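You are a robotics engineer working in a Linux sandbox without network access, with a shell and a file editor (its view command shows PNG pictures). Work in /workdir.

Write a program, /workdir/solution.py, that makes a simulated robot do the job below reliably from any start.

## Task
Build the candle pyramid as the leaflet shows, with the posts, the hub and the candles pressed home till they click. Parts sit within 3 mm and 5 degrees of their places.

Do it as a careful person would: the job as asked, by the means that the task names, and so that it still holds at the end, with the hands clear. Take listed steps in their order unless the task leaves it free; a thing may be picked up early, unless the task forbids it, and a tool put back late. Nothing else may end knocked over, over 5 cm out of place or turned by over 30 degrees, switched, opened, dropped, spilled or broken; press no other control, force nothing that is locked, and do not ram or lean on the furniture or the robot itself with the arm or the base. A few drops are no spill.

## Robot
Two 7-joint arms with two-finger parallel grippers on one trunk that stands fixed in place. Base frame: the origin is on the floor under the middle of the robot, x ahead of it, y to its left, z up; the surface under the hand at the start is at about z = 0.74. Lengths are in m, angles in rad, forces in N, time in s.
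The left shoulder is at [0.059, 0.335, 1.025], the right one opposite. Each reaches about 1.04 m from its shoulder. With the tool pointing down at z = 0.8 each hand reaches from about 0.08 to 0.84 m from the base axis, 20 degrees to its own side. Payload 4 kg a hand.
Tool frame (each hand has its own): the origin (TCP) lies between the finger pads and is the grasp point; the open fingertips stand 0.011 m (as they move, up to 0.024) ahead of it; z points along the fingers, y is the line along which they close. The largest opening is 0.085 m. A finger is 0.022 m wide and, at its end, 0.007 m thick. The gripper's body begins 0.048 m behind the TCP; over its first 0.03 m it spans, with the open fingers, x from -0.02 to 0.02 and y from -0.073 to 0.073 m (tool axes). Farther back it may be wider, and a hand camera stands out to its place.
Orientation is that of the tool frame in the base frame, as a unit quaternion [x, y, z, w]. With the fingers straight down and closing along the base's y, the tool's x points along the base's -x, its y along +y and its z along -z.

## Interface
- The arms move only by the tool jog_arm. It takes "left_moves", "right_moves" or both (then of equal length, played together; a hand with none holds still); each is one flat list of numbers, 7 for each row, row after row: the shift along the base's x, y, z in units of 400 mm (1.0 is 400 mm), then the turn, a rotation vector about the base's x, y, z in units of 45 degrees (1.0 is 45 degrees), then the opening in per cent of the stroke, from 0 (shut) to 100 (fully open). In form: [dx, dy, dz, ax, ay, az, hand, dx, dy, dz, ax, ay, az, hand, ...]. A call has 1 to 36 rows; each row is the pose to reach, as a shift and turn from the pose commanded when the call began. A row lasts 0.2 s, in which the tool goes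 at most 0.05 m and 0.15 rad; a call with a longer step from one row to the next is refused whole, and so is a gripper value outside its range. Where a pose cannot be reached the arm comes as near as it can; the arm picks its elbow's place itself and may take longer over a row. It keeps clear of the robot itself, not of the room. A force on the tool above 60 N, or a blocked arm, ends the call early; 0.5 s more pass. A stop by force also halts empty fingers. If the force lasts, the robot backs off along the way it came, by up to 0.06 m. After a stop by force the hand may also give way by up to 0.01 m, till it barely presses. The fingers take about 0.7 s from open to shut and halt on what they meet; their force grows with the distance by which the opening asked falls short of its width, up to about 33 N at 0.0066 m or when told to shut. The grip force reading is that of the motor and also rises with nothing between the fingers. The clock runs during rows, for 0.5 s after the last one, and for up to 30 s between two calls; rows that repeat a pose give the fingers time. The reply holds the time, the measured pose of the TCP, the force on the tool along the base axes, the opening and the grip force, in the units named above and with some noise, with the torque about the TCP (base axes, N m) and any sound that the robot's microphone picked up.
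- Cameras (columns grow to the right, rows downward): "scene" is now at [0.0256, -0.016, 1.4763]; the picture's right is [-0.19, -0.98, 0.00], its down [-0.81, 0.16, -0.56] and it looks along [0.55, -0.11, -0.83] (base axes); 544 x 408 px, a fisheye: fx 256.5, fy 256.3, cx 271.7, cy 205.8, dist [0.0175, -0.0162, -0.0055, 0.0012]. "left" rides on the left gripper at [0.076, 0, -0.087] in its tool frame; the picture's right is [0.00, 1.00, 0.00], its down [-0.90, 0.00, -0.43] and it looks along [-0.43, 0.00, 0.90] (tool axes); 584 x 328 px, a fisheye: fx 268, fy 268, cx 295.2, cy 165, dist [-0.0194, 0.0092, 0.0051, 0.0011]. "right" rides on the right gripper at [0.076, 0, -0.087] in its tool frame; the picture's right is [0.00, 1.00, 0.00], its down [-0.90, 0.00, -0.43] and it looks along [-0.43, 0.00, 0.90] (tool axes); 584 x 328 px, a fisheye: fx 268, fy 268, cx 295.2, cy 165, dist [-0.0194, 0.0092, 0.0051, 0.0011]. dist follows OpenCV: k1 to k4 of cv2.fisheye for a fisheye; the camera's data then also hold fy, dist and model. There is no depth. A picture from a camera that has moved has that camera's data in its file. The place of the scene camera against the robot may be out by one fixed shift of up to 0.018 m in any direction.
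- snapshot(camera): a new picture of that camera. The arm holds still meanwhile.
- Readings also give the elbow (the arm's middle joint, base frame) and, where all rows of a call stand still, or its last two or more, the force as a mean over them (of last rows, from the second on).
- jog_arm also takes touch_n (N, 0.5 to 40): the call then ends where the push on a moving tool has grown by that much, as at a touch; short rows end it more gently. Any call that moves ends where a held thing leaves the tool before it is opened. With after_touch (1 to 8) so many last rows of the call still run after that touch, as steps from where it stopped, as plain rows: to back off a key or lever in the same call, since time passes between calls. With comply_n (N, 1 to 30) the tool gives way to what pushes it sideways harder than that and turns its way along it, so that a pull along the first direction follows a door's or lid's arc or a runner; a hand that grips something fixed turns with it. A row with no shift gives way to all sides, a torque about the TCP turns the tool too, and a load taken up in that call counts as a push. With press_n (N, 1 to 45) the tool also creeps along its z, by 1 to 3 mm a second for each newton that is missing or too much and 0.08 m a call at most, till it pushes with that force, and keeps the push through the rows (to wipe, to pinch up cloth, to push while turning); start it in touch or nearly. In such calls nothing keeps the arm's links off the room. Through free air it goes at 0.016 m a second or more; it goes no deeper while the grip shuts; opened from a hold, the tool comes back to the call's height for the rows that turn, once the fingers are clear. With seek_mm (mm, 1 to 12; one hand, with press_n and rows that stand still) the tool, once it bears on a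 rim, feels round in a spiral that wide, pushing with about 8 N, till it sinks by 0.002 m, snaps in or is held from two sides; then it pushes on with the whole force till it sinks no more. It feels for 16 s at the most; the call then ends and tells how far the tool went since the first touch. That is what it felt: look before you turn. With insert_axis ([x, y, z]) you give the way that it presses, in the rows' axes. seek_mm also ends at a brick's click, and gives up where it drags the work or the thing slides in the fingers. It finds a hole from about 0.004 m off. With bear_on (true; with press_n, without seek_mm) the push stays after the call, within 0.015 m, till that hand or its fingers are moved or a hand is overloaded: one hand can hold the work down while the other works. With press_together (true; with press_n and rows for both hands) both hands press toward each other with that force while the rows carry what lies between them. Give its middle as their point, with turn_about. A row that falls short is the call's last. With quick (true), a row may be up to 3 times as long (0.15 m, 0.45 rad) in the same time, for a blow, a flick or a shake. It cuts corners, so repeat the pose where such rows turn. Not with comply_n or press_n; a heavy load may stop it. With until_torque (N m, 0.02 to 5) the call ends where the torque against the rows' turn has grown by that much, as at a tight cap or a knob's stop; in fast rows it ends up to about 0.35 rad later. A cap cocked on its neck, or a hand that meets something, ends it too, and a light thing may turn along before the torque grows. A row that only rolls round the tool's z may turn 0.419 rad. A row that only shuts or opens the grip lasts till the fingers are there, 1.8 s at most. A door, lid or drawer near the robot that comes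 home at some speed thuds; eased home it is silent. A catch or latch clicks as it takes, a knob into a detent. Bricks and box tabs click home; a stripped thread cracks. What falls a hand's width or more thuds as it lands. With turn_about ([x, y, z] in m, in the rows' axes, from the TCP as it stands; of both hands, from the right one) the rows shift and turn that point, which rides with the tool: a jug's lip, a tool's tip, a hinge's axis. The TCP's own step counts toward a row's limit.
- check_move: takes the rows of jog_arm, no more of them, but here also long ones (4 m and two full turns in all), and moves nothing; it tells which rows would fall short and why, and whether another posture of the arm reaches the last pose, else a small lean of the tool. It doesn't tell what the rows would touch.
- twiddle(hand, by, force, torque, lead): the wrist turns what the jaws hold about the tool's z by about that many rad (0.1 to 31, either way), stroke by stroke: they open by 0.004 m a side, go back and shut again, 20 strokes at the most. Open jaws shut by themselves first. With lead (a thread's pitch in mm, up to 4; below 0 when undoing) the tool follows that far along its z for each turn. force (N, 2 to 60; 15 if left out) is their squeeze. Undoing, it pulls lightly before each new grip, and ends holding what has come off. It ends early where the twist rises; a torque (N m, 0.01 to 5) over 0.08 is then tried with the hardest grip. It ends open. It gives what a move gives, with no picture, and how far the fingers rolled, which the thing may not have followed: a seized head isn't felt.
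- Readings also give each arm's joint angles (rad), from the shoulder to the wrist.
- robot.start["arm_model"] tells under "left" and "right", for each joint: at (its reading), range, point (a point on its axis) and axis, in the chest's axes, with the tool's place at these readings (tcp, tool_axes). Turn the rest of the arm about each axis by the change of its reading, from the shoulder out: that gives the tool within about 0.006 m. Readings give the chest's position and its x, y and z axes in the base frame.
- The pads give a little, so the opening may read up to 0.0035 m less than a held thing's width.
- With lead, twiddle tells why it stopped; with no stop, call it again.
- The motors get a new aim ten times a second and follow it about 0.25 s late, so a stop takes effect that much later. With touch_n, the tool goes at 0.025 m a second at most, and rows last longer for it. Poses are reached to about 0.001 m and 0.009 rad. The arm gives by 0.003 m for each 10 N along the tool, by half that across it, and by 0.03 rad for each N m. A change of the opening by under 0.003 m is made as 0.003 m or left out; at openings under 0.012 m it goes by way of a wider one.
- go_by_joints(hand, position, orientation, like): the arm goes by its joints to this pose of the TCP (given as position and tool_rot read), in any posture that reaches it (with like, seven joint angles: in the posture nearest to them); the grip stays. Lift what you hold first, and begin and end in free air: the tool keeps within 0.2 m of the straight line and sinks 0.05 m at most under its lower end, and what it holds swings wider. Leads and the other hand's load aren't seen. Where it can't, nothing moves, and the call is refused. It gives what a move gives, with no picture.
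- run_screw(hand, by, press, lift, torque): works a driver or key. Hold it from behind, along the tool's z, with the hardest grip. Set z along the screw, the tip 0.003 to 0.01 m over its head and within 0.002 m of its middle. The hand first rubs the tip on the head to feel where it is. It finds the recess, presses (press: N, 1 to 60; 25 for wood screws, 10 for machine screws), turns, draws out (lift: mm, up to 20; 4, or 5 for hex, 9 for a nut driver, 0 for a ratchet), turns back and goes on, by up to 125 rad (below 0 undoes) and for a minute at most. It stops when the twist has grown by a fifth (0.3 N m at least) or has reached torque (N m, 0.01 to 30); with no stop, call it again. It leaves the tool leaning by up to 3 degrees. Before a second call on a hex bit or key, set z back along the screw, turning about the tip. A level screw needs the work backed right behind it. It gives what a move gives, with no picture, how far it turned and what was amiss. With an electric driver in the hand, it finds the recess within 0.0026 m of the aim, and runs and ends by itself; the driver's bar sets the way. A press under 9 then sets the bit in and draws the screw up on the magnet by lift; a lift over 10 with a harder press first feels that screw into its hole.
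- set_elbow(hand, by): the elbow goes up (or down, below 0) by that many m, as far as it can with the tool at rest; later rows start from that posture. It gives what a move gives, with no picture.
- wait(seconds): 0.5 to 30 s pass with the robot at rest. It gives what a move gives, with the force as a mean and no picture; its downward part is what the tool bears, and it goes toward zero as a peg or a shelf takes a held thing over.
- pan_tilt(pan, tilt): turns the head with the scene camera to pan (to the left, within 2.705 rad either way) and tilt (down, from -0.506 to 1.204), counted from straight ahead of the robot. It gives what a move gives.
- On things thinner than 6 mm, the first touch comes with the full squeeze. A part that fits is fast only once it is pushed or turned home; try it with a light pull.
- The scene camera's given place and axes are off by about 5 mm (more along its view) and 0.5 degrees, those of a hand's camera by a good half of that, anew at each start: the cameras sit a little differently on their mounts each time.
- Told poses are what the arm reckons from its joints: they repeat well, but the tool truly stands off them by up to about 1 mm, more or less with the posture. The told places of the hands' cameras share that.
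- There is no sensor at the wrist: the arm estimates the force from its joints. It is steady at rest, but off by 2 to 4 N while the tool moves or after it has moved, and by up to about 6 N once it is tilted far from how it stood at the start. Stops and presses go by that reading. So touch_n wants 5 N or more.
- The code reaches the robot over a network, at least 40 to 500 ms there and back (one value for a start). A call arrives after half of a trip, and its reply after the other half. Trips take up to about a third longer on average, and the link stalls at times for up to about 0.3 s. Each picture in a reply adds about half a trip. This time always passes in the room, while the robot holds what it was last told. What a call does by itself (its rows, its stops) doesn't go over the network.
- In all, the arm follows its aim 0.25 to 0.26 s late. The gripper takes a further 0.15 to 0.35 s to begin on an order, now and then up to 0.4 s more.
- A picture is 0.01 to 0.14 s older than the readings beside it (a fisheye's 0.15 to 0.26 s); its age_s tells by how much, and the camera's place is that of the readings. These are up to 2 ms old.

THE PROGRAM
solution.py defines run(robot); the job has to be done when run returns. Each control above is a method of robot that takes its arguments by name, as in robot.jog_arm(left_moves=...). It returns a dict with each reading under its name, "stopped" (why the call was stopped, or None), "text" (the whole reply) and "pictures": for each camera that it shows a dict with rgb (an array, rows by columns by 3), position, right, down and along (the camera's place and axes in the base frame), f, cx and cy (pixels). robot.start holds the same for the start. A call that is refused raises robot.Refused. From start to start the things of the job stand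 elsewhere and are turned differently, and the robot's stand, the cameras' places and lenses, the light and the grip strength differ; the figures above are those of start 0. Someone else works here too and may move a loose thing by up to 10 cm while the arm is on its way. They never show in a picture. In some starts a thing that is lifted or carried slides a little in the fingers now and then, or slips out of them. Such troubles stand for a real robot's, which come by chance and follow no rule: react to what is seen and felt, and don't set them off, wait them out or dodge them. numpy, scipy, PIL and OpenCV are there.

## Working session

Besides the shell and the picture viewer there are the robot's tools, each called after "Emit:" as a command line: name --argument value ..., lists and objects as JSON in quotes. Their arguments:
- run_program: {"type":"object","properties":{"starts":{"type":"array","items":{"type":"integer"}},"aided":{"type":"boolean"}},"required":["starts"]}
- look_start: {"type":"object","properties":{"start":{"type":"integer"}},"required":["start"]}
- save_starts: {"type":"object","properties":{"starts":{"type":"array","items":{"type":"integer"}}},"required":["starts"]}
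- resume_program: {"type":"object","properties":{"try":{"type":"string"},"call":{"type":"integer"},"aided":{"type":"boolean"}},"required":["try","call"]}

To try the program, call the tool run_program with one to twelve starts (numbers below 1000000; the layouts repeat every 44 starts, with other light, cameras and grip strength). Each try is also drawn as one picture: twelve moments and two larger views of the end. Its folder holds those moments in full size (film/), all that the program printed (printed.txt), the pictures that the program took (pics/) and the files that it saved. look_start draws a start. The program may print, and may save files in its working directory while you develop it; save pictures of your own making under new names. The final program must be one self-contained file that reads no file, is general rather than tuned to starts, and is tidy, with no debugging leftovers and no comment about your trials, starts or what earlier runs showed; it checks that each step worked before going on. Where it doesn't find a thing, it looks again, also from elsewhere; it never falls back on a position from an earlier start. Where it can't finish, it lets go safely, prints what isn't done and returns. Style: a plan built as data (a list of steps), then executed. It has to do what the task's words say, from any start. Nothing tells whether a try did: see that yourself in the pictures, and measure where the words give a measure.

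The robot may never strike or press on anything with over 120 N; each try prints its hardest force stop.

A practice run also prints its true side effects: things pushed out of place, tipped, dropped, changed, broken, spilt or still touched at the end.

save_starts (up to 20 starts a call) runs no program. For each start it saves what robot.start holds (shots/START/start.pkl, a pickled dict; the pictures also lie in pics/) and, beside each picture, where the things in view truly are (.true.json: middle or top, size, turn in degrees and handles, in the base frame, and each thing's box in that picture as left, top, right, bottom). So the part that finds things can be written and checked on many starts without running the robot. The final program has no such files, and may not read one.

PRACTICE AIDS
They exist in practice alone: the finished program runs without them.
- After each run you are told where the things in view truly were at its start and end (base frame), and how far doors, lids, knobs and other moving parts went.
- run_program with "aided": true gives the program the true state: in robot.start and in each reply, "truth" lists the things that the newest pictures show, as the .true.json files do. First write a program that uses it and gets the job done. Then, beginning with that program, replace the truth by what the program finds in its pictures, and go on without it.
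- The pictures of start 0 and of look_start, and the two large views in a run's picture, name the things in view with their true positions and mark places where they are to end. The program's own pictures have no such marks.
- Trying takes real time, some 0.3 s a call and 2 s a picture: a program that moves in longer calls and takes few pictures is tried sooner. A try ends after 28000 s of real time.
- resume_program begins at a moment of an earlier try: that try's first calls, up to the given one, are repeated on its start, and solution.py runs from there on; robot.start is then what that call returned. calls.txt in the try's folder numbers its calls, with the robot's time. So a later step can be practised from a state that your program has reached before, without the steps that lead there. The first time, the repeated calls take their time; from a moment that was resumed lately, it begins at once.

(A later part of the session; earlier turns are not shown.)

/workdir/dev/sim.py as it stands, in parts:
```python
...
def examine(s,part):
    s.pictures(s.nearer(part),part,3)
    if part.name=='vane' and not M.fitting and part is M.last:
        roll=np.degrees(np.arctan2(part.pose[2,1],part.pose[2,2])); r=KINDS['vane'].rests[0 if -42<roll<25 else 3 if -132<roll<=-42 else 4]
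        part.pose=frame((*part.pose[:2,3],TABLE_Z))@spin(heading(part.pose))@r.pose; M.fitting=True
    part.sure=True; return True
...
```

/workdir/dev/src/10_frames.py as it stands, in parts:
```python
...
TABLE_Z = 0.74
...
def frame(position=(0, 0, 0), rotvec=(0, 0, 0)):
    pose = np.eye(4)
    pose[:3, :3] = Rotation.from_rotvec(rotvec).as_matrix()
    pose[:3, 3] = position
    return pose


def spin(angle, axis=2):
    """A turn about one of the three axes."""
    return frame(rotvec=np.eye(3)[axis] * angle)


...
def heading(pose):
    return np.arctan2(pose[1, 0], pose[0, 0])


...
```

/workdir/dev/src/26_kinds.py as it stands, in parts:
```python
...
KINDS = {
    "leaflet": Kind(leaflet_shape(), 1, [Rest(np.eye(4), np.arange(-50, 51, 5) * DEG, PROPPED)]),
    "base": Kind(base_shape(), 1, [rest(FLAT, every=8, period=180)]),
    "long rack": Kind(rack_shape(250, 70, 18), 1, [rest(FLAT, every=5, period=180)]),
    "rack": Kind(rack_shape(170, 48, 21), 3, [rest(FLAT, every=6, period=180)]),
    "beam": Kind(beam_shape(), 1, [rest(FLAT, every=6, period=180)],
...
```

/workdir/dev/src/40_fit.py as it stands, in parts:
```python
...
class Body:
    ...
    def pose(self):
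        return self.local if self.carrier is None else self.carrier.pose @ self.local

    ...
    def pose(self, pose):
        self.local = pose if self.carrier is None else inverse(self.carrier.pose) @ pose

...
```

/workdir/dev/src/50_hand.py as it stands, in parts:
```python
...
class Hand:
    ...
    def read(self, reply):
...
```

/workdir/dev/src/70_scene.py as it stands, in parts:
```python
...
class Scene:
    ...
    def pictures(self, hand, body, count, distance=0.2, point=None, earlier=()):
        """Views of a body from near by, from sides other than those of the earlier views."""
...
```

```bash
cd /workdir/dev && cat src/75_grips.py src/90_plan.py
```

```text
# ---------------------------------------------------------------- ways to hold the parts

# The tool stands at pose in the part's frame, and ends at end in the frame of the place that the part goes to.
Grip = namedtuple("Grip", "pose width cost end")
Hold = namedtuple("Hold", "grips spins")
ROUND = np.arange(24) * 15 * DEG
EITHER_WAY = (0, 12, -12, 24, -24, 36, -36)
STAND_OFF = 55 * MM     # the hand comes straight at a part from this far
LIFT = 32 * MM          # and lifts it straight by this much
RELEASE = 8 * MM        # the fingers let go by this much


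def grips(pinch, width, depths, pitches, yaws=(0,), roll=0, cost=0):
    """Ways to grip a part; the fingertips reach so deep past the point that they pinch."""
    poses = [(frame(np.multiply(pinch, MM)) @ spin(-roll * DEG, 0) @ tool_down(yaw * DEG, pitch * DEG)
              @ frame(UP * (depth * MM - TIP_CLOSED)), cost + 0.25 * (depths[0] - depth) + (pitch / 35) ** 2)
             for depth, pitch, yaw in product(depths, pitches, yaws)]
    return [Grip(pose, width * MM, cost, pose) for pose, cost in poses]


def righting(z, width, depths):
    """Slanting grips, which take a round part from its side and let it stand."""
    return grips((0, 0, z), width, depths, (45, -45, 52, -52, 60, -60, 68), cost=4)


HOLDS = {
    "spindle": Hold(grips((0, 0, 172), 7.6, [20], (0, 15, 30, 45)) + righting(105, 13, [12, 6]), ROUND),
    "snowman": Hold(grips((0, 0, 38), 18, [9], (0, 15, 30, 42)) + righting(20, 23, [5, 3]), ROUND),
    "tree": Hold(grips((0, 0, 21.2), 20.8, [7, 4], (0, 15, 30, 42)) + righting(23, 20.8, [4, 2.5]), ROUND),
    "post": Hold(grips((0, 0, 141), 20, [15], (0, 15, 30, 42)) + righting(140, 20, [4, 2.5, 1]), ROUND),
    "beam": Hold(grips((0, 0, 6), 26, [4, 2, 0], EITHER_WAY), (0, np.pi)),
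    "candle": Hold(grips((0, 0, 58), 13.8, [14, 8, 3], (0, 4, -4, -8, 15, 30, 42)) + righting(52, 13.8, [2, 0, -1.5, -3]), ROUND),
    "hub": Hold(grips((0, 0, 27), 15.2, [7, 5, 3, 1], (0, 12, 24, 36)), ROUND),
    "vane": Hold(grips((11, 0, 6.5), 11.8, [4, 2, 0], EITHER_WAY, (0, 180)), (0,)),
}
# Where a round part that lies on its side is gripped to carry it as it lies: height and width.
WAISTS = {"spindle": (70, 13), "post": (85, 17), "candle": (37, 13.8), "snowman": (17.7, 23), "tree": (23, 20.8)}


def laying(name, some, attitude=np.eye(4)):
    """The grips, ending with the part in that attitude and with part and fingers just over the mat."""
    shape, laid = KINDS[name].shape, []
    for grip in some:
        fingers = carry(attitude @ grip.pose, finger_shape(round((grip.width + RELEASE) / MM)).corners)
        lowest = min(carry(attitude, shape.skin)[:, 2].min() - 0.5 * MM, fingers[:, 2].min() - 2 * MM)
        end = shifted(attitude @ grip.pose, -np.append(carry(attitude, shape.middle)[:2], lowest))
        laid.append(grip._replace(end=end))
    return laid


def vane_detours():
    """Grips on the faces of a vane, which roll it toward lying flat as far as the hand can lean."""
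    pinches = [((12, 0, 5.9), 11.8, 0, -20, 0), ((-1, 0, 5.9), 11.8, 0, -20, 1), ((12, 0, 5.9), 11.8, -180, -118, 5)]
    pinches += [((16.5, 0, 5.9), 11.8, roll, laid, 2) for roll, laid in ((-90, -32), (90, 30))]
    pinches += [((x, 0, 5.8), 2, -60, -20, 4) for x in (45, 70)] + [((x, 0, 5.8), 2, 120, 60, 7) for x in (45, 70)]
    for pinch, width, roll, laid, cost in pinches:
        depths = [4, 2, 0, -2] if width > 2 else [0, -4, -8]
        some = grips(pinch, width, depths, (0, 15, -15, 30, -30, 45, -45), (0, 180), roll, cost)
        yield from laying("vane", some, spin(3 * DEG, 1) @ spin(laid * DEG, 0))


@lru_cache(maxsize=None)
def detour_holds(name):
    """Holds for laying a part down elsewhere when it cannot go straight to its seat, each with its headings."""
    spins, holds = HOLDS[name].spins, []
    if name == "vane":
        return [(Hold(list(vane_detours()), spins), ROUND[::2])]
    if name not in ("spindle", "post"):
        holds.append((Hold(laying(name, HOLDS[name].grips), spins), ROUND[::2]))
    if name in WAISTS:
        z, width = WAISTS[name]
        some = [grip for sign, yaw in ((1, 0), (-1, 180))
                for grip in grips((0, 0, z), width, [8, 5, 2], (sign * 90, sign * 70), [yaw])]
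        holds.append((Hold(laying(name, some, spin(ON_SIDE[name][1] * DEG, 1)), spins), ROUND[10:15:2]))
    if name == "beam":
        some = grips((0, 0, 6), 12, [2], EITHER_WAY, (0, 180), 90)
        holds.append((Hold(laying(name, some, spin(40 * DEG, 0)), (0,)), ROUND[::2]))
    if name == "hub":
        some = grips((0, 0, 9), 75.2, [2], [-110, -125], [180]) + grips((0, 0, 9), 75.2, [2], [110, 125])
        holds.append((Hold(laying(name, some, spin(55 * DEG, 1)), spins), ROUND[::2]))
    return holds


# ---------------------------------------------------------------- choosing a move

# The hand takes the part with the tool at grasp (in the part's frame) and brings it from origin to goal.
Move = namedtuple("Move", "cost hand part grasp width opening origin goal")


def backed(pose, distance=STAND_OFF):
    return pose @ frame(-UP * distance)


def pick_cost(room, pose, width):
    """The cost of the room at a grasp, and the opening to come in with."""
    if not np.isfinite(room.crowding(pose, width + 5 * MM)):
        return np.inf, None
    return cheapest([(cost, min(width + extra * MM, FULL_OPENING)) for cost, extra in ((0, 22), (0.4, 14), (1.2, 8), (2.5, 5))],
                    lambda opening: room.worst([backed(pose, back) for back in (0, 0.012, 0.03, 0.05)], opening))


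def best_setting(room, hand, poses, width, hover):
    """The cost of the easiest of some tool poses to come down to, and that pose."""
    return cheapest([(hand.effort(pose, shifted(pose, UP * hover)), pose) for pose in poses],
                    lambda pose: room.worst([shifted(pose, UP * hover * k / 3) for k in range(4)], width + RELEASE))


def best_move(scene, parts, hold, goals, hover):
    """The easiest way to bring one of the parts down on one of the goals; None if there is none."""
    whole = Room(scene.bodies, TABLE_Z)
    rooms = {part: Room(scene.without(part), TABLE_Z) for part in parts}
    goal_room = rooms[parts[0]] if len(parts) == 1 else whole

    @lru_cache(maxsize=None)
    def setting(hand, i):
        return best_setting(goal_room, hand, [goal @ hold.grips[i].end for goal in goals], hold.grips[i].width, hover)

    @lru_cache(maxsize=None)
    def taking(hand, i, part):
        grip = hold.grips[i]
        poses = [part.pose @ spin(angle) @ grip.pose for angle in hold.spins]
        return cheapest([(hand.effort(pose, backed(pose), shifted(pose, UP * LIFT)), pose) for pose in poses],
                        lambda pose: pick_cost(rooms[part], pose, grip.width)[0])

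    def surcharge(option):
        cost = taking(*option)[0]
        return cost + setting(*option[:2])[0] if np.isfinite(cost) else cost

    options = [(grip.cost, (hand, i, part))
               for hand, part in product(scene.hands, parts) for i, grip in enumerate(hold.grips)]
    for cost, (hand, i, part) in islice(ranked(options, surcharge), 8):
        start, end, width = taking(hand, i, part)[1], setting(hand, i)[1], hold.grips[i].width
        grasp, opening = inverse(part.pose) @ start, pick_cost(rooms[part], start, width)[1]
        laden = hand.imagined(shifted(start, UP * LIFT), width, Body(part.name, part.shape, inverse(grasp)))
        if (whole.route(hand.imagined(hand.home, opening), backed(start))
                and rooms[part].route(laden, shifted(end, UP * hover))):
            return Move(cost, hand, part, grasp, width, opening, part.pose, end @ inverse(grasp))
    return None


def best_detour(scene, parts):
    """The easiest way to lay one of the parts down on a free place where both hands get at it."""
    radius = parts[0].shape.radius
    places = np.array([place for place in product(np.arange(0.3, 0.8, 0.025), np.arange(-0.5, 0.5, 0.025))
                       if inset(scene.table, place) > radius + 0.03])
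    room = cKDTree(np.vstack([body.points()[:, :2] for body in scene.bodies])).query(places)[0] - radius
    aside = norm(places - scene.named("base")[0].middle[:2]) > SWEEP + radius + 0.04
    costs = np.where((room > 0.02) & aside, norm(places - (0.42, 0)) - 5 * np.minimum(room, 0.05), np.inf)
    chosen = []
    while len(chosen) < 3 and np.isfinite(costs.min()):
        chosen.append(places[costs.argmin()])
        costs[norm(places - chosen[-1]) < 0.12] = np.inf
    moves = (best_move(scene, parts, hold, [frame((*place, TABLE_Z)) @ spin(yaw) for yaw in yaws], LIFT)
             for hold, yaws in detour_holds(parts[0].name) for place in chosen)
    return next(filter(None, moves), None)


def swung(rotor, angle):
    """The motion of a rotor's turn."""
    return rotor.pose @ spin(angle) @ inverse(rotor.pose)


def best_turn(scene, rotor, angle):
    """The easiest way to turn the spindle or the hub, by itself or by a vane; None if there is none."""
    handles = [rotor] + [body for body in scene.named("vane") if body.carrier is rotor]
    rooms = {handle: Room(scene.without(handle), TABLE_Z) for handle in handles}
    swings = [swung(rotor, part) for part in np.linspace(0, angle, 4)]
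    options = []
    for hand, handle in product(scene.hands, handles):
        for grip, twist in product(*HOLDS[handle.name]):
            start = handle.pose @ spin(twist) @ grip.pose
            if hand.strain(start) < 1:
                arc = [swing @ start for swing in swings]
                if np.ptp([hand.posture(pose)[3] for pose in arc]) < np.pi:
                    cost = grip.cost + hand.effort(*arc, backed(arc[0]), backed(arc[-1]))
                    options.append((cost, (hand, handle, start, grip.width)))
    cost, best = cheapest(options, lambda option: pick_cost(rooms[option[1]], *option[2:])[0])
    if best is None:
        return None
    hand, handle, start, width = best
    return Move(cost, hand, handle, inverse(handle.pose) @ start, width, pick_cost(rooms[handle], start, width)[1],
                handle.pose, swings[-1] @ handle.pose)


# ---------------------------------------------------------------- the plan

# A part goes into one of the seats on its host.  From entry above the seat it is in the way in; the hand looks
# from aside where the part hides the seat.
Step = namedtuple("Step", "part host seats entry aside clicks fitting")


def step(part, host, places, z, entry, aside=0, clicks=False, fitting=Fitting):
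    seats = [frame(np.append(place, z) * MM) @ spin(np.arctan2(place[1], place[0])) for place in places]
    return Step(part, host, seats, entry * MM, aside * MM, clicks, fitting)


CENTRE = [(0, 0)]
PLAN = [
    step("spindle", "base", CENTRE, 8, entry=16),
    *[step(figure, "spindle", RING_SEATS, STAGE_TOP, entry=7) for figure in ("tree", "tree", "snowman")],
    *[step("post", "base", POST_SEATS, 11, entry=13, clicks=True)] * 2,
    step("beam", "base", CENTRE, 159, entry=53, aside=35, fitting=Threading),
    *[step("candle", "base", CUP_SEATS, 25.5, entry=12.5, clicks=True)] * 4,
    step("hub", "spindle", CENTRE, 190.5, entry=13, aside=55, clicks=True),
    *[step("vane", "hub", polar(VANE_RADIUS, np.arange(6) * 60 * DEG), HUB_TOP, entry=14, aside=25)] * 6,
]


def open_steps(scene):
    """The steps of the plan that are not done."""
    seated = Counter(body.name for body in scene.bodies if body.carrier)
    return [step for i, step in enumerate(PLAN) if sum(s.part == step.part for s in PLAN[:i]) >= seated[step.part]]


def goals_of(scene, step):
    """The poses in which a step's part may end."""
    host = scene.named(step.host)[0]
    taken = [body.pose[:3, 3] for body in scene.bodies if body.carrier is host]
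    seats = [host.pose @ seat for seat in step.seats]
    return [seat @ spin(angle) for seat in seats if all(norm(seat[:3, 3] - place) > 8 * MM for place in taken)
            for angle in HOLDS[step.part].spins]


def direct_move(scene, step, parts):
    return best_move(scene, parts, HOLDS[step.part], goals_of(scene, step), step.entry + HOVER)


def helpful_turn(scene, step, parts, cost):
    """The turn of the host that makes the step easiest: a move and an angle, or None."""
    rotor, options = scene.named(step.host)[0], []
    if rotor.name not in ROTORS or len(step.seats) == 1 or cost < 5:
        return None
    pose = rotor.pose
    for angle in np.array([-120, -90, -60, -30, 30, 60, 90, 120]) * DEG:
        rotor.pose = pose @ spin(angle)
        move = direct_move(scene, step, parts)
        if move and move.cost + 1.5 + 0.5 * abs(angle) < cost:
            options.append((move.cost + 0.5 * abs(angle), angle))
    rotor.pose = pose
    for _, angle in sorted(options):
        for part in (angle, angle / 2):
            move = best_turn(scene, rotor, part)
            if move:
                return move, part
    return None


def transfer(scene, move, deliver):
    """Takes a part and delivers it, if the hand has had a close look at it; else it takes that look."""
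    part = move.part
    if move.hand not in part.witnesses:
        return scene.examine(part, move.hand)
    try:
        take(scene, move)
        deliver()
    except Trouble:
        part.lost = part.carrier in (None, move.hand)
        if move.hand.load:
            give_up(scene, move)
        raise


def detour(scene, parts):
    """Lays one of the parts down where and how it is easier to take."""
    move = best_detour(scene, parts)
    if move is None:
        for part in parts:
            part.lost = True
        raise Trouble(f"no hand gets at the {parts[0].name}")
    note("DETOUR", move.cost, move.hand.side, move.width * 1000, show(move.part.pose), show(move.goal))  #DEV
    transfer(scene, move, lambda: lay_down(scene, move))


def make_room(scene):
    """Moves a vane that the finished pyramid would keep the hands from.  Tells whether there is none."""
    base, future = scene.named("base")[0], copy.copy(scene)
    future.bodies = scene.bodies + [Body("pyramid", pyramid_shape(), base.pose)]
    for vane in scene.named("vane"):
        if norm(vane.pose[:2, 3] - base.pose[:2, 3]) < SWEEP + 0.12:
            if not vane.witnesses:
                scene.examine(vane, scene.nearer(vane))
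                return False
            later, now = best_detour(future, [vane]), best_detour(scene, [vane])
            if now and (later is None or later.cost > now.cost + 5):
                detour(scene, [vane])
                return False
    return True


def advance(scene, step):
    """Does the next thing that a step needs."""
    host = scene.named(step.host)[0]
    parts = [part for part in scene.named(step.part) if part.carrier is None]
    if not parts:
        return scene.search()
    for part, goal in product(parts, goals_of(scene, step)):
        if sits_on(part.pose, goal, part.name):
            if step.clicks and not part.clicked:
                press_on_top(scene, part)
            note("SITS", part.name, diff(goal, part.pose))  #DEV
            return part.ride_on(host)
    move = direct_move(scene, step, parts)
    note("PLAN", step.part, *([move.cost, move.hand.side, show(move.part.pose @ move.grasp), show(move.goal @ move.grasp), move.opening * 1000] if move else []))  #DEV
    turning = helpful_turn(scene, step, parts, move.cost if move else np.inf)
    if turning:
        note("TURN", turning[0].cost, turning[0].part.name, turning[1] / DEG)  #DEV
        turn(scene, turning[0], host, turning[1])
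    elif move:
        transfer(scene, move, step.fitting(scene, step, move).run)
    else:
        detour(scene, parts)


def persist(scene, action):
    """Repeats an action till it tells that it is done; after each mishap things are looked at again."""
    mishaps, shaken = 0, False
    for _ in range(30):
        try:
            if shaken:
                shaken = False
                review(scene)
            while lost := [body for body in scene.bodies if body.lost]:
                scene.examine(lost[0], scene.nearer(lost[0]))
            if action():
                return
        except Trouble as trouble:
            note("TROUBLE", trouble)  #DEV
            mishaps, shaken = mishaps + 1, True
            if mishaps > 7:
                raise
    raise Trouble("it does not get on")


def next_step(scene, left):
    """Works on the first open step.  Tells whether fewer than so many are left."""
    if len(open_steps(scene)) >= left:
        advance(scene, open_steps(scene)[0])
    return len(open_steps(scene)) < left


def build(scene):
    scene.discover()
    with suppress(Trouble):
        persist(scene, lambda: make_room(scene))
    for _ in range(3):
        for _ in PLAN:
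            if left := len(open_steps(scene)):
                persist(scene, lambda: next_step(scene, left))
        persist(scene, lambda: review(scene) or True)
        dev_final()  #DEV
        if not open_steps(scene):
            return


def run(robot):
    scene = Scene(robot)
    try:
        build(scene)
    except Trouble as trouble:
        print("Stopped:", trouble)
    finally:
        dev_save()  #DEV
        for hand in scene.hands:
            with suppress(Trouble):
                scene.park(hand)
        if open_steps(scene):
            print("Not in place:", ", ".join(step.part for step in open_steps(scene)))
```

```bash
cd /workdir/dev && cat src/80_work.py; cat sim.py
```

```text
# ---------------------------------------------------------------- handling

HOVER = 20 * MM         # a part waits this far over the mouth of its seat
# How far a thing that is in place may be off: sideways, in height (both mm), in tilt and in heading (degrees).
FOOTING = {"base": (1.5, 0.2, 0.05, 1), "spindle": (0.5, 0.5, 1.5, 5), "hub": (1.5, 1, 0.7, 8), "post": (0.5, 0.3, 0.5, 0.1)}
# The parts that turn, and the angle after which they look the same.
ROTORS = {"spindle": 120 * DEG, "hub": 60 * DEG}
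SPINDLE_LEAN = 3.3 * DEG    # till the beam holds it
# Where to try next when a part misses its seat, along the tool's x and y (mm).
NUDGES = [(0, 0), (0, 0), (0, 0), (1.8, 0), (-1.8, 0), (0, 1.5), (0, -1.5), (3.5, 0), (-3.5, 0)]


def close_on(scene, move):
    """Goes in from the stand-off and shuts the fingers on the part."""
    hand, goal = move.hand, move.part.pose @ move.grasp
    hand.glide(backed(goal, 0.04))
    hand.play(line(hand.pose, goal, 0.005) + [goal] * 2, touch_n=9)
    if gap(hand.pose, goal)[0] < 4 * MM:
        hand.set_grip(0)
        note("closed", move.part.name, hand.opening * 1000, "of", move.width * 1000)  #DEV
        if max(move.width - 4 * MM, 0.5 * MM) < hand.opening < move.width + 2.5 * MM:
            return
    let_go(scene, hand, move.opening)
    raise Trouble(f"the fingers missed the {move.part.name}")


def let_go(scene, hand, opening):
    """Opens the fingers and draws them back."""
    if hand.load:
        hand.load.ride_on(None)
    hand.load = None
    hand.set_grip(opening)
    room = scene.room(hand)
    away = max((backed(hand.pose, 0.04), shifted(hand.pose, UP * 0.04)),
               key=lambda pose: room.leeway(hand, pose) - (not hand.reaches(pose)))
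    hand.play(line(hand.pose, away, 0.015) + [away] * 2)


def take(scene, move):
    """Picks a part up, after a last look whether it is still there."""
    hand, part, before = move.hand, move.part, move.part.pose
    scene.use(hand)
    hand.grip = move.opening
    scene.travel(hand, backed(before @ move.grasp))
    fit({part: freedom(frame(part.middle), 0.5, 0.2, 0.2, 0.5)}, [hand.look()], scene.bodies, (5, 3, 2))
    report("pre", part, before); dev_truth(part)  #DEV
    if part.seen > 20 and (part.support < 0.5 or gap(before, part.pose)[0] > 3 * MM):
        raise Trouble(f"the {part.name} is not where it was")
    close_on(scene, move)
    error = inverse(hand.pose) @ part.pose @ move.grasp
    part.ride_on(hand)
    part.local = frame(error[:3, 3] * (1, 0, 1), turn_between(np.eye(4), error) * (0, 1, 0)) @ inverse(move.grasp)
    hand.load = part
    hand.glide(shifted(hand.pose, UP * LIFT), 0.01)


def fit_load(scene, hand, views, play, changes=((0, 0),)):
    """Fits what a hand holds, which can slide and swing between the pads; changes are such starts (mm, degrees)."""
    part, pads = hand.load, hand.pose @ frame(UP * 0.016)
    deviations = np.array([play * MM, 0.4 * MM, play * MM, 0.4 * DEG, 1.3 * play * DEG, 0.5 * DEG])
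    poses = [shifted(pads @ spin(swing * DEG, 1) @ inverse(pads) @ part.pose, -UP * slide * MM) for slide, swing in changes]
    best_of(part, poses, lambda: fit({part: (pads, deviations)}, views, scene.bodies, (4 * play, 3, 2)))


def look_at_load(scene, hand, doubtful=False):
    """A view past what a hand holds, which is measured in it.

    The hand's own camera hardly tells a slide from a swing, so where the part
    may have moved in the fingers the other hand looks at it too.
    """
    view, part = hand.look(), hand.load
    before = part.pose  #DEV
    fit_load(scene, hand, [view], 1.5)
    report("held", part, before)  #DEV
    steady = copy.copy(part)
    fit_load(scene, hand, [view], 1.5, product((0, 4, 9), (0, 6, -6, 14, -14)))
    doubtful |= part.merit > steady.merit + 0.12 or steady.support < 0.45
    if doubtful: report("DOUBT", part, steady.pose)  #DEV
    vars(part).update(vars(steady))
    if doubtful:
        with suppress(Trouble):
            views = scene.pictures(scene.other(hand), part, 2, 0.22, earlier=[view])
            fit_load(scene, hand, views, 3, product((0, 7, 14), (0, 8, -8, 16, -16, 28, -28)))
            fit_load(scene, hand, [view], 0.8)
            report("SECOND", part, steady.pose)  #DEV
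        scene.use(hand)
    dev_truth(part)  #DEV
    view.carried.append(Body("load", part.shape, part.pose))
    return view


def remeasure(scene, bodies, views, reaches=(5, 3, 2)):
    """Fits things that are in place."""
    before = [body.pose for body in bodies]  #DEV
    fit({body: freedom(body.pose, *FOOTING[body.name]) for body in bodies}, views,
        scene.without(views[0].hand.load), reaches)
    for body, pose in zip(bodies, before): report("host", body, pose)  #DEV


def track(scene, rotor, views):
    """Measures a rotor, which may have turned, or rocked to another side."""
    before, period = rotor.pose, ROTORS[rotor.name]

    def refit():
        fit({rotor: freedom(rotor.pose, *FOOTING[rotor.name])}, views, scene.bodies, (10, 5, 3, 2))

    if rotor.name == "spindle" and not any(beam.carrier for beam in scene.named("beam")):
        upright = placed(spin(heading(before)), before[:3, 3])
        best_of(rotor, [before] + [upright @ frame(rotvec=(*polar(SPINDLE_LEAN, way), 0)) for way in ROUND[::3]], refit)
    best_of(rotor, [rotor.pose @ spin(angle) for angle in np.arange(-period / 2, period / 2, 10 * DEG)], refit)
    report("track", rotor, before)  #DEV


def turn(scene, move, rotor, angle):
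    """Turns the spindle or the hub."""
    hand = move.hand
    scene.use(hand)
    hand.grip = move.opening
    scene.travel(hand, backed(move.part.pose @ move.grasp))
    remeasure(scene, [rotor], [hand.look()])
    close_on(scene, move)
    start = move.part.pose @ move.grasp
    try:
        hand.follow([swung(rotor, part) @ start for part in np.linspace(0, angle, int(abs(angle) / 0.08) + 2)])
    finally:
        rotor.pose = rotor.pose @ spin(turn_between(start, hand.pose)[2])
        let_go(scene, hand, move.opening)
    track(scene, rotor, scene.pictures(hand, rotor, 2))


def lay_down(scene, move):
    """Lays what a hand holds on the mat, or back where it came from."""
    hand, part = move.hand, move.part
    scene.travel(hand, shifted(move.goal @ inverse(part.local), UP * LIFT))
    look_at_load(scene, hand, was_righted(move))
    end = move.goal @ inverse(part.local)
    hand.glide(shifted(end, UP * LIFT))
    hand.play(line(hand.pose, end, 0.003) + [end] * 2, touch_n=6)
    let_go(scene, hand, move.width + RELEASE)
    part.lost = True


def was_righted(move):
    """Whether a move stands up a round part that had fallen; the slanting grip for that is a loose one."""
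    return move.part.name in WAISTS and lean(move.origin) > lean(move.goal) + 15 * DEG


def give_up(scene, move):
    """Frees a hand of its load after a mishap."""
    hand, part = move.hand, move.part
    with suppress(Trouble):
        hand.set_grip(0)
        if hand.opening > move.width / 2:
            lay_down(scene, move._replace(goal=move.origin))
    if hand.load:
        hand.set_grip(0)
        if hand.opening > move.width / 2:
            hand.play(line(hand.pose, shifted(hand.pose, -UP * 0.25), 0.008), touch_n=6)
        part.pose = shifted(part.pose, UP * (TABLE_Z - part.points()[:, 2].min()))
        let_go(scene, hand, move.opening)


def press_down(hand, forces, depth):
    """Pushes harder and harder till it clicks or till depth() shows that the fingers slide."""
    clicks = hand.clicks
    for force in forces:
        hand.play([hand.pose] * 5, press_n=force, insert_axis=[0, 0, -1])
        note("press", force, depth() * 1000, hand.clicks - clicks)  #DEV
        if hand.clicks > clicks or depth() < -4 * MM:
            break
    hand.play([hand.pose] * 5, press_n=3, insert_axis=[0, 0, -1])


def press_on_top(scene, part):
    """Presses a part home with the tips of the shut fingers."""
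    room = Room(scene.without(part), TABLE_Z)
    top = carry(part.pose, UP * part.shape.skin[:, 2].max())
    tips = [(abs(pitch) / 5, placed(tool_down(yaw, pitch * DEG), top) @ frame((0, -3 * MM, -TIP_CLOSED)))
            for yaw, pitch in product(ROUND, (0, 6, -6, 12, -12, 20))]
    options = [(cost + hand.effort(pose, shifted(pose, UP * HOVER)), (hand, pose))
               for hand in scene.hands for cost, pose in tips]
    best = cheapest(options, lambda option: room.crowding(option[1], 0))[1]
    if best is None:
        raise Trouble(f"no hand gets at the top of the {part.name}")
    hand, touch = best
    scene.use(hand)
    hand.set_grip(0)
    scene.travel(hand, shifted(touch, UP * HOVER))
    clicks, below = hand.clicks, shifted(touch, -UP * 5 * MM)
    touched = hand.play(line(hand.pose, below, 0.002) + [below] * 2, touch_n=6)["stopped"]
    if touched and hand.clicks == clicks:
        press_down(hand, (20, 28, 36, 45), lambda: hand.pose[2, 3] - touch[2, 3] + 2 * MM)
    part.clicked = hand.clicks > clicks or (bool(touched) and abs(hand.pose[2, 3] - touch[2, 3]) < 4 * MM)
    hand.play(line(hand.pose, shifted(touch, UP * HOVER), 0.015))
    if not part.clicked:
        part.lost = True
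        raise Trouble(f"the {part.name} did not click")


def sits_on(pose, seat, name):
    """Whether a part at a pose sits in a seat; one that is still to be pressed home stands a little proud."""
    distance, angle = gap(pose, seat)
    if HOLDS[name].spins is ROUND or name == "beam":
        angle = lean(inverse(seat) @ pose)
    return distance < 4.5 * MM and angle < 7 * DEG


def is_seated(scene, part, views):
    """Whether the views show a part where it is meant to be, or do not show that place."""
    seen = Body(part.name, part.shape, part.pose)
    fit({seen: freedom(part.pose, 2, 3, 3, 3)}, views, scene.without(part), (8, 5, 3, 2))
    report("CHECK", seen, part.pose); dev_truth(part)  #DEV
    return seen.seen < 30 or (seen.merit > 0.75 and sits_on(seen.pose, part.pose, part.name))


def unseat(scene, part):
    """A part is not in its seat after all; nor then is what rides on it."""
    for body in [part] + [body for body in scene.bodies if body.rides_on(part)]:
        body.ride_on(None)
        body.lost, body.slack = True, TUMBLED


def review(scene):
    """Looks at the pyramid from all round, measures it anew and finds the parts that have left their seats."""
    base = scene.named("base")[0]
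    hand = scene.nearer(base)
    for _ in range(2):
        views = scene.pictures(hand, base, 4, 0.28, base.middle + UP * 0.08)
        remeasure(scene, [base], views, (10, 5, 3, 2))
        before = base.pose
        if base.support > 0.5:
            break
        scene.seek(base, hand, 0.35, 0.15)
        base.pose = base.pose @ spin(np.pi * (abs(wrap(heading(base.pose) - heading(before))) > np.pi / 2))
    for part in [part for name in HOLDS for part in scene.named(name)]:
        if part.carrier and part.name in ROTORS:
            track(scene, part, views)
        if part.carrier and not is_seated(scene, part, views):
            note("UNSEATED", part.name)  #DEV
            unseat(scene, part)


class Fitting:
    """Brings the part that a hand holds into its seat."""

    def __init__(self, scene, step, move):
        self.scene, self.step, self.move = scene, step, move
        self.hand, self.part, self.host = move.hand, move.part, scene.named(step.host)[0]
        self.local = inverse(self.host.pose) @ move.goal
        self.guides = [self.host]

    def seat(self):
        return self.host.pose @ self.local

    def over(self, height):
        """The part's pose on its way in, so high over its seat."""
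        return self.seat() @ frame(UP * height)

    def tool(self, height):
        return self.over(height) @ inverse(self.part.local)

    def height(self):
        return (inverse(self.seat()) @ self.part.pose)[2, 3]

    def reconsider(self):
        """Picks seat and heading anew if the part now sits so in the fingers that the hand has no room."""
        hand, hover, room = self.hand, self.step.entry + HOVER, Room(self.scene.without(self.part), TABLE_Z)
        distance, angle = gap(self.part.local, inverse(self.move.grasp))
        if distance < 3 * MM and angle < 3 * DEG:
            return
        for goals in ([self.seat()], goals_of(self.scene, self.step)):
            poses = [goal @ inverse(self.part.local) for goal in goals]
            pose = best_setting(room, hand, poses, self.move.width, hover)[1]
            if pose is not None:
                self.local = inverse(self.host.pose) @ pose @ self.part.local
                return self.scene.travel(hand, self.tool(hover))
        raise Trouble(f"the {self.part.name} has slid too far in the fingers")

    def aim(self, doubtful):
        """Measures the seat and the part anew and ends just over the mouth."""
        scene, hand, entry = self.scene, self.hand, self.step.entry
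        room, views = scene.room(hand), []
        high = self.tool(entry + HOVER)
        sides = [high @ frame((0, side * self.step.aside, 0)) for side in (1, -1) if self.step.aside]
        for pose in [pose for pose in sides if hand.can_follow([pose]) and room.leeway(hand, pose) > 8 * MM] or [high]:
            hand.glide(pose)
            views.append(look_at_load(scene, hand, doubtful and not views))
        remeasure(scene, self.guides, views, (10, 5, 3, 2))
        if self.host.support < 0.3 and self.host.seen > 30:
            raise Trouble(f"the {self.host.name} is not where it was")
        self.reconsider()
        hand.glide(self.tool(entry + HOVER))
        hand.glide(self.tool(entry + 7 * MM))
        remeasure(scene, self.guides, views + [look_at_load(scene, hand)])

    def lower(self, nudge):
        """Goes down till the part touches.  Tells whether it is in."""
        hand, entry = self.hand, self.step.entry
        aside = hand.pose[:3, :2] @ np.multiply(nudge, MM) * (1, 1, 0)
        for _ in range(2):
            hand.glide(shifted(self.tool(entry + 4 * MM), aside))
        heights = np.linspace(entry + 4 * MM, -7 * MM, min(int(entry / (2 * MM)) + 6, 36))
        hand.play([shifted(self.tool(height), aside) for height in heights], touch_n=6)
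        note("TOUCH", self.part.name, nudge, diff(self.seat(), self.part.pose))  #DEV
        if hand.opening < self.move.width / 2:
            raise Trouble(f"the {self.part.name} has left the fingers")
        if self.height() < min(entry / 2, 7 * MM):
            return True
        hand.follow([self.tool(height) for height in np.linspace(self.height(), entry + HOVER, 8)[1:]])
        return False

    def run(self):
        scene, hand, part = self.scene, self.hand, self.part
        scene.travel(hand, self.tool(self.step.entry + HOVER))
        clicks = hand.clicks
        for attempt, nudge in enumerate(NUDGES):
            self.aim(doubtful=attempt == 2 or (attempt == 0 and was_righted(self.move)))
            if self.lower(nudge):
                break
        else:
            raise Trouble(f"the {part.name} does not go into its seat")
        if self.step.clicks and hand.clicks == clicks:
            press_down(hand, (12, 17, 22, 27), self.height)
        part.pose = self.seat()
        let_go(scene, hand, self.move.width + RELEASE)
        part.clicked = hand.clicks > clicks
        part.ride_on(self.host)
        self.check()

    def check(self):
        """Looks whether the part sits where it should."""
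        scene, part = self.scene, self.part
        views = scene.pictures(self.hand, part, 2)
        for rotor in (self.host, part):
            if rotor.name in ROTORS:
                track(scene, rotor, views)
        if not is_seated(scene, part, views) or part.clicked != self.step.clicks:
            note("UNSEATED", part.name)  #DEV
            unseat(scene, part)


class Threading(Fitting):
    """The beam goes over the tip of the leaning spindle, draws it upright, and then goes onto the posts."""

    def __init__(self, scene, step, move):
        super().__init__(scene, step, move)
        self.spindle, self.posts = scene.named("spindle")[0], scene.named("post")
        self.guides += [self.spindle] + self.posts

    def seat(self):
        one, other = (carry(post.pose, UP * 0.155) for post in self.posts)
        pose = super().seat()
        along = np.arctan2(other[1] - one[1], other[0] - one[0])
        return placed(spin(wrap(along - heading(pose), np.pi)) @ pose, (*(one + other)[:2] / 2, pose[2, 3]))

    def over(self, height):
        pose = super().over(height)
        rod = carry(self.spindle.pose, UP * min(pose[2, 3] + 6 * MM - self.spindle.pose[2, 3], 0.2))
        return shifted(pose, (rod - pose[:3, 3]) * (1, 1, 0) * np.interp(height, (22 * MM, 34 * MM), (0, 1)))

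    def check(self):
        self.spindle.pose = placed(spin(heading(self.spindle.pose)), self.spindle.pose[:3, 3])
        super().check()
        track(self.scene, self.spindle, self.scene.pictures(self.hand, self.spindle, 2))


# kinematic rehearsal on detected scenes: vision is stubbed
from lib import *
import lib, traceback
from scipy.spatial.transform import Rotation as R
class Mock:
    class Refused(Exception): pass
    def __init__(s):
        s.start=pickle.load(open(f'/workdir/shots/0/start.pkl','rb')); s.st={k:v for k,v in s.start.items() if k not in('pictures','arm_model')}; s.st['text']=''; s.calls=0; s.width=0; s.pics=0
    def jog_arm(s,left_moves=None,right_moves=None,**k):
        s.calls+=1; s.st['text']='heard: snap' if k.get('press_n',0)>10 else ''
        for side,m in (('left',left_moves),('right',right_moves)):
            if m is None: continue
            m=np.reshape(m,(-1,7)); assert len(m)<=36
            p0=np.array(s.st[side+'_position']); R0=R.from_quat(s.st[side+'_tool_rot']); pl,Rl=p0,R0; h=s.scene.hands[side=='right']
            for r in m:
                p=p0+r[:3]*.4; Q=R.from_rotvec(r[3:6]*np.pi/4)*R0
                assert np.linalg.norm(p-pl)<=.05 and (Q*Rl.inv()).magnitude()<=.15,(np.linalg.norm(p-pl),(Q*Rl.inv()).magnitude()); pl,Rl=p,Q
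                T=frame(p,Q.as_rotvec()); _,el,_,ro=h.posture(T); q=list(s.st[side+'_joint angles']); last=np.pi-h.sign*q[6]
                if not h.reaches(T): note('UNREACHABLE',show(T),h.posture(T)[0::2])
                ro=np.clip(last+wrap(ro-last),.2,6.08); q[6]=(np.pi-ro)*h.sign; s.st[side+'_joint angles']=q
            if k.get('touch_n')==6 and h.load and s.fitting: p=p+UP*0.007
            s.st[side+'_position']=p; s.st[side+'_tool_rot']=Q.as_quat(); s.st[side+'_elbow']=el; s.st[side+'_opening']=max(m[-1,6]*.00085,s.width); s.st['time']+=len(m)*.2+.7
        return dict(s.st)
    def go_by_joints(s,hand,position,orientation,like):
        s.st[hand+'_position']=position; s.st[hand+'_tool_rot']=orientation; s.st[hand+'_joint angles']=like; return dict(s.st)
    def set_elbow(s,**k): return dict(s.st)
class FV:
    def __init__(s,h): s.hand=h; s.pose=h.pose@CAMERA_IN_TOOL; s.carried=[]; M.pics+=1
def fake_fit(fr,*a,**k):
    for b in fr: b.support=.8; b.contrast=.5; b.seen=100
lib.dev_truth=lambda p:0; lib.fit=fake_fit; Hand.look=lambda h:FV(h); lib.dev_state=lambda *a:0; lib.dev_save=lambda:0; lib.report=lambda *a:0; lib.find_heading=lambda *a:0
_c=lib.close_on
def close(scene,move): M.width=move.width; M.fitting=True; _c(scene,move)
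lib.close_on=close
_l=lib.lay_down
def lay(scene,move): M.fitting=False; _l(scene,move)
lib.lay_down=lay
def examine(s,part):
    s.pictures(s.nearer(part),part,3)
    if part.name=='vane' and not M.fitting and part is M.last:
        roll=np.degrees(np.arctan2(part.pose[2,1],part.pose[2,2])); r=KINDS['vane'].rests[0 if -42<roll<25 else 3 if -132<roll<=-42 else 4]
        part.pose=frame((*part.pose[:2,3],TABLE_Z))@spin(heading(part.pose))@r.pose; M.fitting=True
    part.sure=True; return True
Scene.examine=examine
_g=lib.let_go
def lg(scene,hand,o): M.last=hand.load; _g(scene,hand,o)
lib.let_go=lg
def rehearse(n,seed=0):
    global M
    M=Mock(); M.fitting=True; M.last=None; B,tb,_=pickle.load(open(f'scenes/{n}.pkl','rb')); DEV['out']=open(f'/tmp/sim{n}.txt','w'); t0=time.time()
    def discover(s):
        M.scene=s
        for h in s.hands: h.straighten()
        s.bodies=[Body(a,KINDS[a].shape,b) for a,b in B]; s.table=tb; s.floor=TABLE_Z
        if seed:
            g=np.random.default_rng(seed); b=s.named('base')[0]; b.pose=b.pose@spin(g.uniform(0,3.14))
            for b in s.named('spindle')+s.named('hub'): b.pose=b.pose@spin(g.uniform(0,6.28))
        for h in s.hands[::-1]: s.pictures(h,s.named('base')[0],4,.21)
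    Scene.discover=discover
    try: run(M)
    except Exception: traceback.print_exc()
    DEV['out'].close(); out=[]
    for l in open(f'/tmp/sim{n}.txt'):
        w=l.split()
        if w[1]=='PLAN': out.append(w[2][:2]+(f"{float(w[3]):.0f}{w[4][0]}" if len(w)>3 else '-'))
        elif w[1] in('TURN','DETOUR'): out.append(w[1]+f"{float(w[2]):.0f}")
        elif w[1]=='TROUBLE': out.append('['+' '.join(w[2:])+']')
        elif w[1]=='UNREACHABLE' and out[-1:]!=['UNR']: out.append('UNR')
    print(n,' '.join(x for i,x in enumerate(out) if not(x[:2]=='va' and out[i+1:i+2]==[x] and 0)),f"| t={M.st['time']:.0f} calls={M.calls} pics={M.pics} cpu={time.time()-t0:.0f}",flush=True)
if __name__=='__main__':
    for a in sys.argv[1:]: rehearse(*map(int,a.split(':')))
```

```bash
cd /workdir/dev && cat lib.py ed.py build.py && python3 - <<'E'
s=open('sim.py').read()
s=s.replace("lib.find_heading=lambda *a:0","lib.track=lambda *a:0; lib.dev_final=lambda:0")
a=s.index("def examine(s,part):"); b=s.index("Scene.examine=examine")
s=s[:a]+'''def examine(s,part,hand):
    part.witnesses=[hand] if part.lost else part.witnesses+[hand]
    s.pictures(hand,part,3)
    if part.name=='vane' and not M.fitting and part is M.last:
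        roll=np.degrees(np.arctan2(part.pose[2,1],part.pose[2,2])); K=KINDS['vane']; r=K.rests[0] if -42<roll<25 else K.rests[1] if -132<roll<=-42 else K.rests[2] if abs(roll)>140 else K.falls[1]
        part.pose=frame((*part.pose[:2,3],TABLE_Z))@spin(heading(part.pose))@r.pose; M.fitting=True
    part.lost=False
'''+s[b:]
s=s.replace("s.calls+=1; s.st['text']=","s.calls+=1; s.st['stopped']=None; s.st['text']=")
open('sim.py','w').write(s)
E
python3 build.py && OMP_NUM_THREADS=1 timeout 500 python3 sim.py 0
```

```text
import glob,pickle,sys,time,json,os
_src=''.join(open(f).read() for f in sorted(glob.glob(os.path.dirname(os.path.abspath(__file__))+'/src/*.py')))
open('/tmp/_sol.py','w').write(_src)
exec(compile(_src,'/tmp/_sol.py','exec'))
np.set_printoptions(suppress=True,linewidth=200,precision=2)
if 'colour_chances' not in globals():
    def colour_chances(rgb): return np.full((8,)+rgb.shape[:2],200,np.uint8)
class FakeHand:
    def __init__(s,e=np.zeros(6)): s.mount_error=frame(e[:3],e[3:])
def draw(view,bodies,others=(),scale=4,pad=14,box=None):
    out=[visible_outline(b,view,list(bodies)+list(others)) for b in bodies]
    px=np.vstack([o[1] for o in out]); bd=np.concatenate([o[4] for o in out])
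    if box is None:
        if not len(px): return np.zeros((10,10,3),np.uint8)
        lo=np.maximum(px.min(0)-pad,0).astype(int); hi=np.minimum(px.max(0)+pad,view.size).astype(int)
    else: lo,hi=np.array(box[:2]),np.array(box[2:])
    im=cv2.resize((255*(view.rgb[lo[1]:hi[1],lo[0]:hi[0],::-1]/255)**0.8).astype(np.uint8),None,fx=scale,fy=scale,interpolation=cv2.INTER_CUBIC)
    for p,b in zip((px-lo+0.5)*scale-0.5,bd): cv2.circle(im,tuple((p*16).round().astype(int)),14 if scale>2 else 8,(255,0,255) if b else (255,255,0),-1,cv2.LINE_AA,4)
    return im
def sheet(ims,out,width=1700):
    rows=[[]]
    for a in ims:
        if sum(b.shape[1]+3 for b in rows[-1])+a.shape[1]>width and rows[-1]: rows.append([])
        rows[-1].append(a)
    R=[]
    for r in rows:
        h=max(a.shape[0] for a in r); R.append(np.hstack([np.pad(a,((0,h-a.shape[0]+3),(0,3),(0,0))) for a in r]))
    w=max(a.shape[1] for a in R); cv2.imwrite(out,np.vstack([np.pad(a,((0,0),(0,w-a.shape[1]),(0,0))) for a in R]))
def shapefit(make,params,free,groups,rounds=5,reach=3):
    """groups: list of (body, views, freedom fn). Gauss-Newton on shape parameters and poses."""
    from scipy.spatial import cKDTree
    params=dict(params)
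    for it in range(rounds):
        sh=make(**params); alts=[make(**{**params,k:params[k]+0.3}) for k in free]
        n=len(free)+6*len(groups); H=np.zeros((n,n)); g=np.zeros(n); H[:len(free),:len(free)]+=np.eye(len(free))*0.3
        for gi,(b,views,fr) in enumerate(groups):
            b.shape=sh; fit({b:fr(b)},views,reaches=(reach,2)); about,sig=fr(b); o=len(free)+6*gi
            H[o:o+6,o:o+6]+=np.diag(1/sig**2)
            for v in views:
                P,px,nm,col,bd=visible_outline(b,v,[])
                if len(P)<3: continue
                J=np.zeros((len(P),n)); J[:,o:o+6]=motion_rates(pixel_rates(v,P,px,nm),P,about); ok=np.ones(len(P),bool)
                for k,a in enumerate(alts):
                    P2,px2,nm2,_,_=visible_outline(Body('',a,b.pose),v,[])
                    d,j=cKDTree(np.c_[P2,nm2*0.002]).query(np.c_[P,nm*0.002]); ok&=d<0.0018
                    J[:,k]=((px2[j]-px)*(nm+nm2[j])/2).sum(1)/0.3
                off,mer,_=edge_candidates(v,px,nm,col,bd,reach)
                wd=max(0.7,reach/2*0.7**it); lk=mer*np.exp(-0.5*(off/wd)**2); t=lk.sum(1)+1e-9; w=t/(t+0.15)*ok; r=(lk*off).sum(1)/t
                H+=J.T@(J*w[:,None]); g+=J.T@(w*r)
        d=np.linalg.solve(H,g)
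        for k,x in zip(free,d): params[k]+=float(np.clip(x*1.3,-1.5,1.5))
    sd=np.sqrt(np.diag(np.linalg.inv(H)))
    print(', '.join(f'{k}={params[k]:.2f}({s:.2f})' for k,s in zip(free,sd)),'support',[round(g[0].support,2) for g in groups])
    for b,views,fr in groups: b.shape=make(**params); fit({b:fr(b)},views,reaches=(2,2))
    return params
def sub(p,a,b,n=1):
    p='/workdir/dev/src/'+p; s=open(p).read(); assert s.count(a)>=1,(p,a); open(p,'w').write(s.replace(a,b) if n==0 else s.replace(a,b,n))
def cut(p,a,b,new):
    p='/workdir/dev/src/'+p; s=open(p).read(); i=s.index(a); j=s.index(b,i) if b else len(s); open(p,'w').write(s[:i]+new+s[j:])
import glob,sys,re
fs=sorted(glob.glob('/workdir/dev/src/*.py'))
s=''.join(open(f).read() for f in fs)
if len(sys.argv)>1 and sys.argv[1]=='final':
    s=''.join(l for l in s.splitlines(True) if not l.rstrip().endswith('#DEV'))
elif len(sys.argv)>1: s+=''.join(open(f).read() for f in sys.argv[1:])
s=s.rstrip('\n')+'\n'
compile(s,'solution.py','exec'); open('/workdir/solution.py','w').write(s); print(s.count('\n'),'lines')
2117 lines
0 sp3l sp3l tr3l tr3l tr4r tr4r sn3l sn3l po2l po2l po3r po3r be3r be3r ca2l ca2l ca2l ca2l ca6r ca6r ca6l ca6l hu1r hu1r va2r va2r va2r va2r va2r va2r va5r va- TURN1 va6r va6r va- DETOUR10 va- DETOUR10 va3r va3r | t=1489 calls=510 pics=177 cpu=116
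```

```bash
cd /workdir/dev && (OMP_NUM_THREADS=1 timeout 570 python3 sim.py 5 11 16 > /tmp/a.txt 2>&1 &) ; OMP_NUM_THREADS=1 timeout 570 python3 sim.py 17 18 14 > /tmp/b.txt 2>&1; sleep 5; cat /tmp/a.txt /tmp/b.txt
```

```text
5 DETOUR9 DETOUR10 sp3l sp3l tr3r tr3r tr3l tr3l sn11l TURN1 sn3r sn3r po3l po3l po4r po4r be2r be2r ca2l ca2l ca2r ca2r ca7r ca7r ca10r ca10r hu2r hu2r va2r va2r va4r va4r va5r va5r va6l va11l va- DETOUR8 va- DETOUR8 va- TURN1 va4r va4r | t=1669 calls=561 pics=190 cpu=88
Stopped: it does not get on
Not in place: vane
11 sp2l sp2l tr3l tr3l tr4l tr4l sn- TURN4 sn3l sn3l po2l po2l po3l po3l be4l be4l ca2l ca2l ca2l ca2l ca7l ca7l ca13r ca13r hu2l hu2l va4r va4r va4r va4r va7r va7r va9r va9r va- DETOUR7 va- DETOUR7 va5l va- DETOUR14 va- DETOUR4 va- DETOUR4 va- DETOUR4 va- DETOUR4 va- DETOUR4 va- DETOUR4 va- DETOUR4 va- DETOUR4 va- DETOUR4 va- DETOUR4 va- DETOUR4 va- DETOUR4 va- DETOUR4 va- DETOUR4 va- DETOUR4 va- DETOUR4 va- DETOUR4 va- DETOUR4 va- DETOUR4 va- DETOUR4 va- DETOUR4 va- DETOUR4 va- DETOUR4 va- DETOUR4 va- DETOUR4 va- DETOUR4 va- DETOUR4 va- DETOUR4 va- DETOUR4 | t=2859 calls=945 pics=303 cpu=200
16 sp1l sp1l tr3l tr3l tr3l tr3l sn4l sn4l po1l po1l po1l po1l be2r be2r ca2l ca2l ca2l ca2l ca2l ca2l ca2l ca2l hu1l hu1l va2r va2r va2r va2r va2r va2r va6r [there is no free way for the right hand] va6r va- TURN1 va8l va8l va- DETOUR6 va- DETOUR6 va3l | t=1421 calls=486 pics=184 cpu=96
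17 sp3l sp3l tr4l tr4l tr6l tr6l sn12l TURN4 sn3l sn3l po2l po2l po4l po4l be5l be5l ca2l ca2l ca2l ca2l ca7l ca7l ca14r ca14r hu2l hu2l va4r va4r va4r va4r va9l TURN3 va6r va9l va9l va- DETOUR5 va- DETOUR5 va4l va- DETOUR7 va- DETOUR7 va5r va5r | t=1602 calls=550 pics=185 cpu=195
Stopped: it does not get on
Not in place: vane
18 DETOUR9 sp4l sp4l tr3r tr3r tr5r tr5r sn- TURN2 sn3r sn3r po3l po3l po4r po4r be3r be3r ca2l ca2l ca2r ca2r ca7r ca7r ca10r ca10r hu2r hu2r va3r va3r va4r va4r va4r va4r va8r va8r va7r va- DETOUR2 va- DETOUR2 va- DETOUR2 va- DETOUR2 va- DETOUR2 va- DETOUR2 va- DETOUR2 va- DETOUR2 va- DETOUR2 va- DETOUR2 va- DETOUR2 va- DETOUR2 va- DETOUR2 va- DETOUR2 va- DETOUR2 va- DETOUR2 va- DETOUR2 va- DETOUR2 va- DETOUR2 va- DETOUR2 va- DETOUR2 va- DETOUR2 va- DETOUR2 va- DETOUR2 va- DETOUR2 va- DETOUR2 va- DETOUR2 va- DETOUR2 va- DETOUR2 va- DETOUR2 | t=2703 calls=920 pics=311 cpu=118
14 sp4l sp4l tr3l tr3l tr4l tr4l sn6r sn6r po3l po3l po7l po7l be3r be3r ca2l ca2l ca3l ca3l ca4r ca4r ca4r ca4r hu3r hu3r va3r va4r va4r va6r TURN1 va3r va3r va6r va6r va8r TURN2 va6r va6r va- DETOUR8 va- DETOUR8 va- DETOUR7 va- DETOUR7 va8l | t=1597 calls=550 pics=185 cpu=102
```

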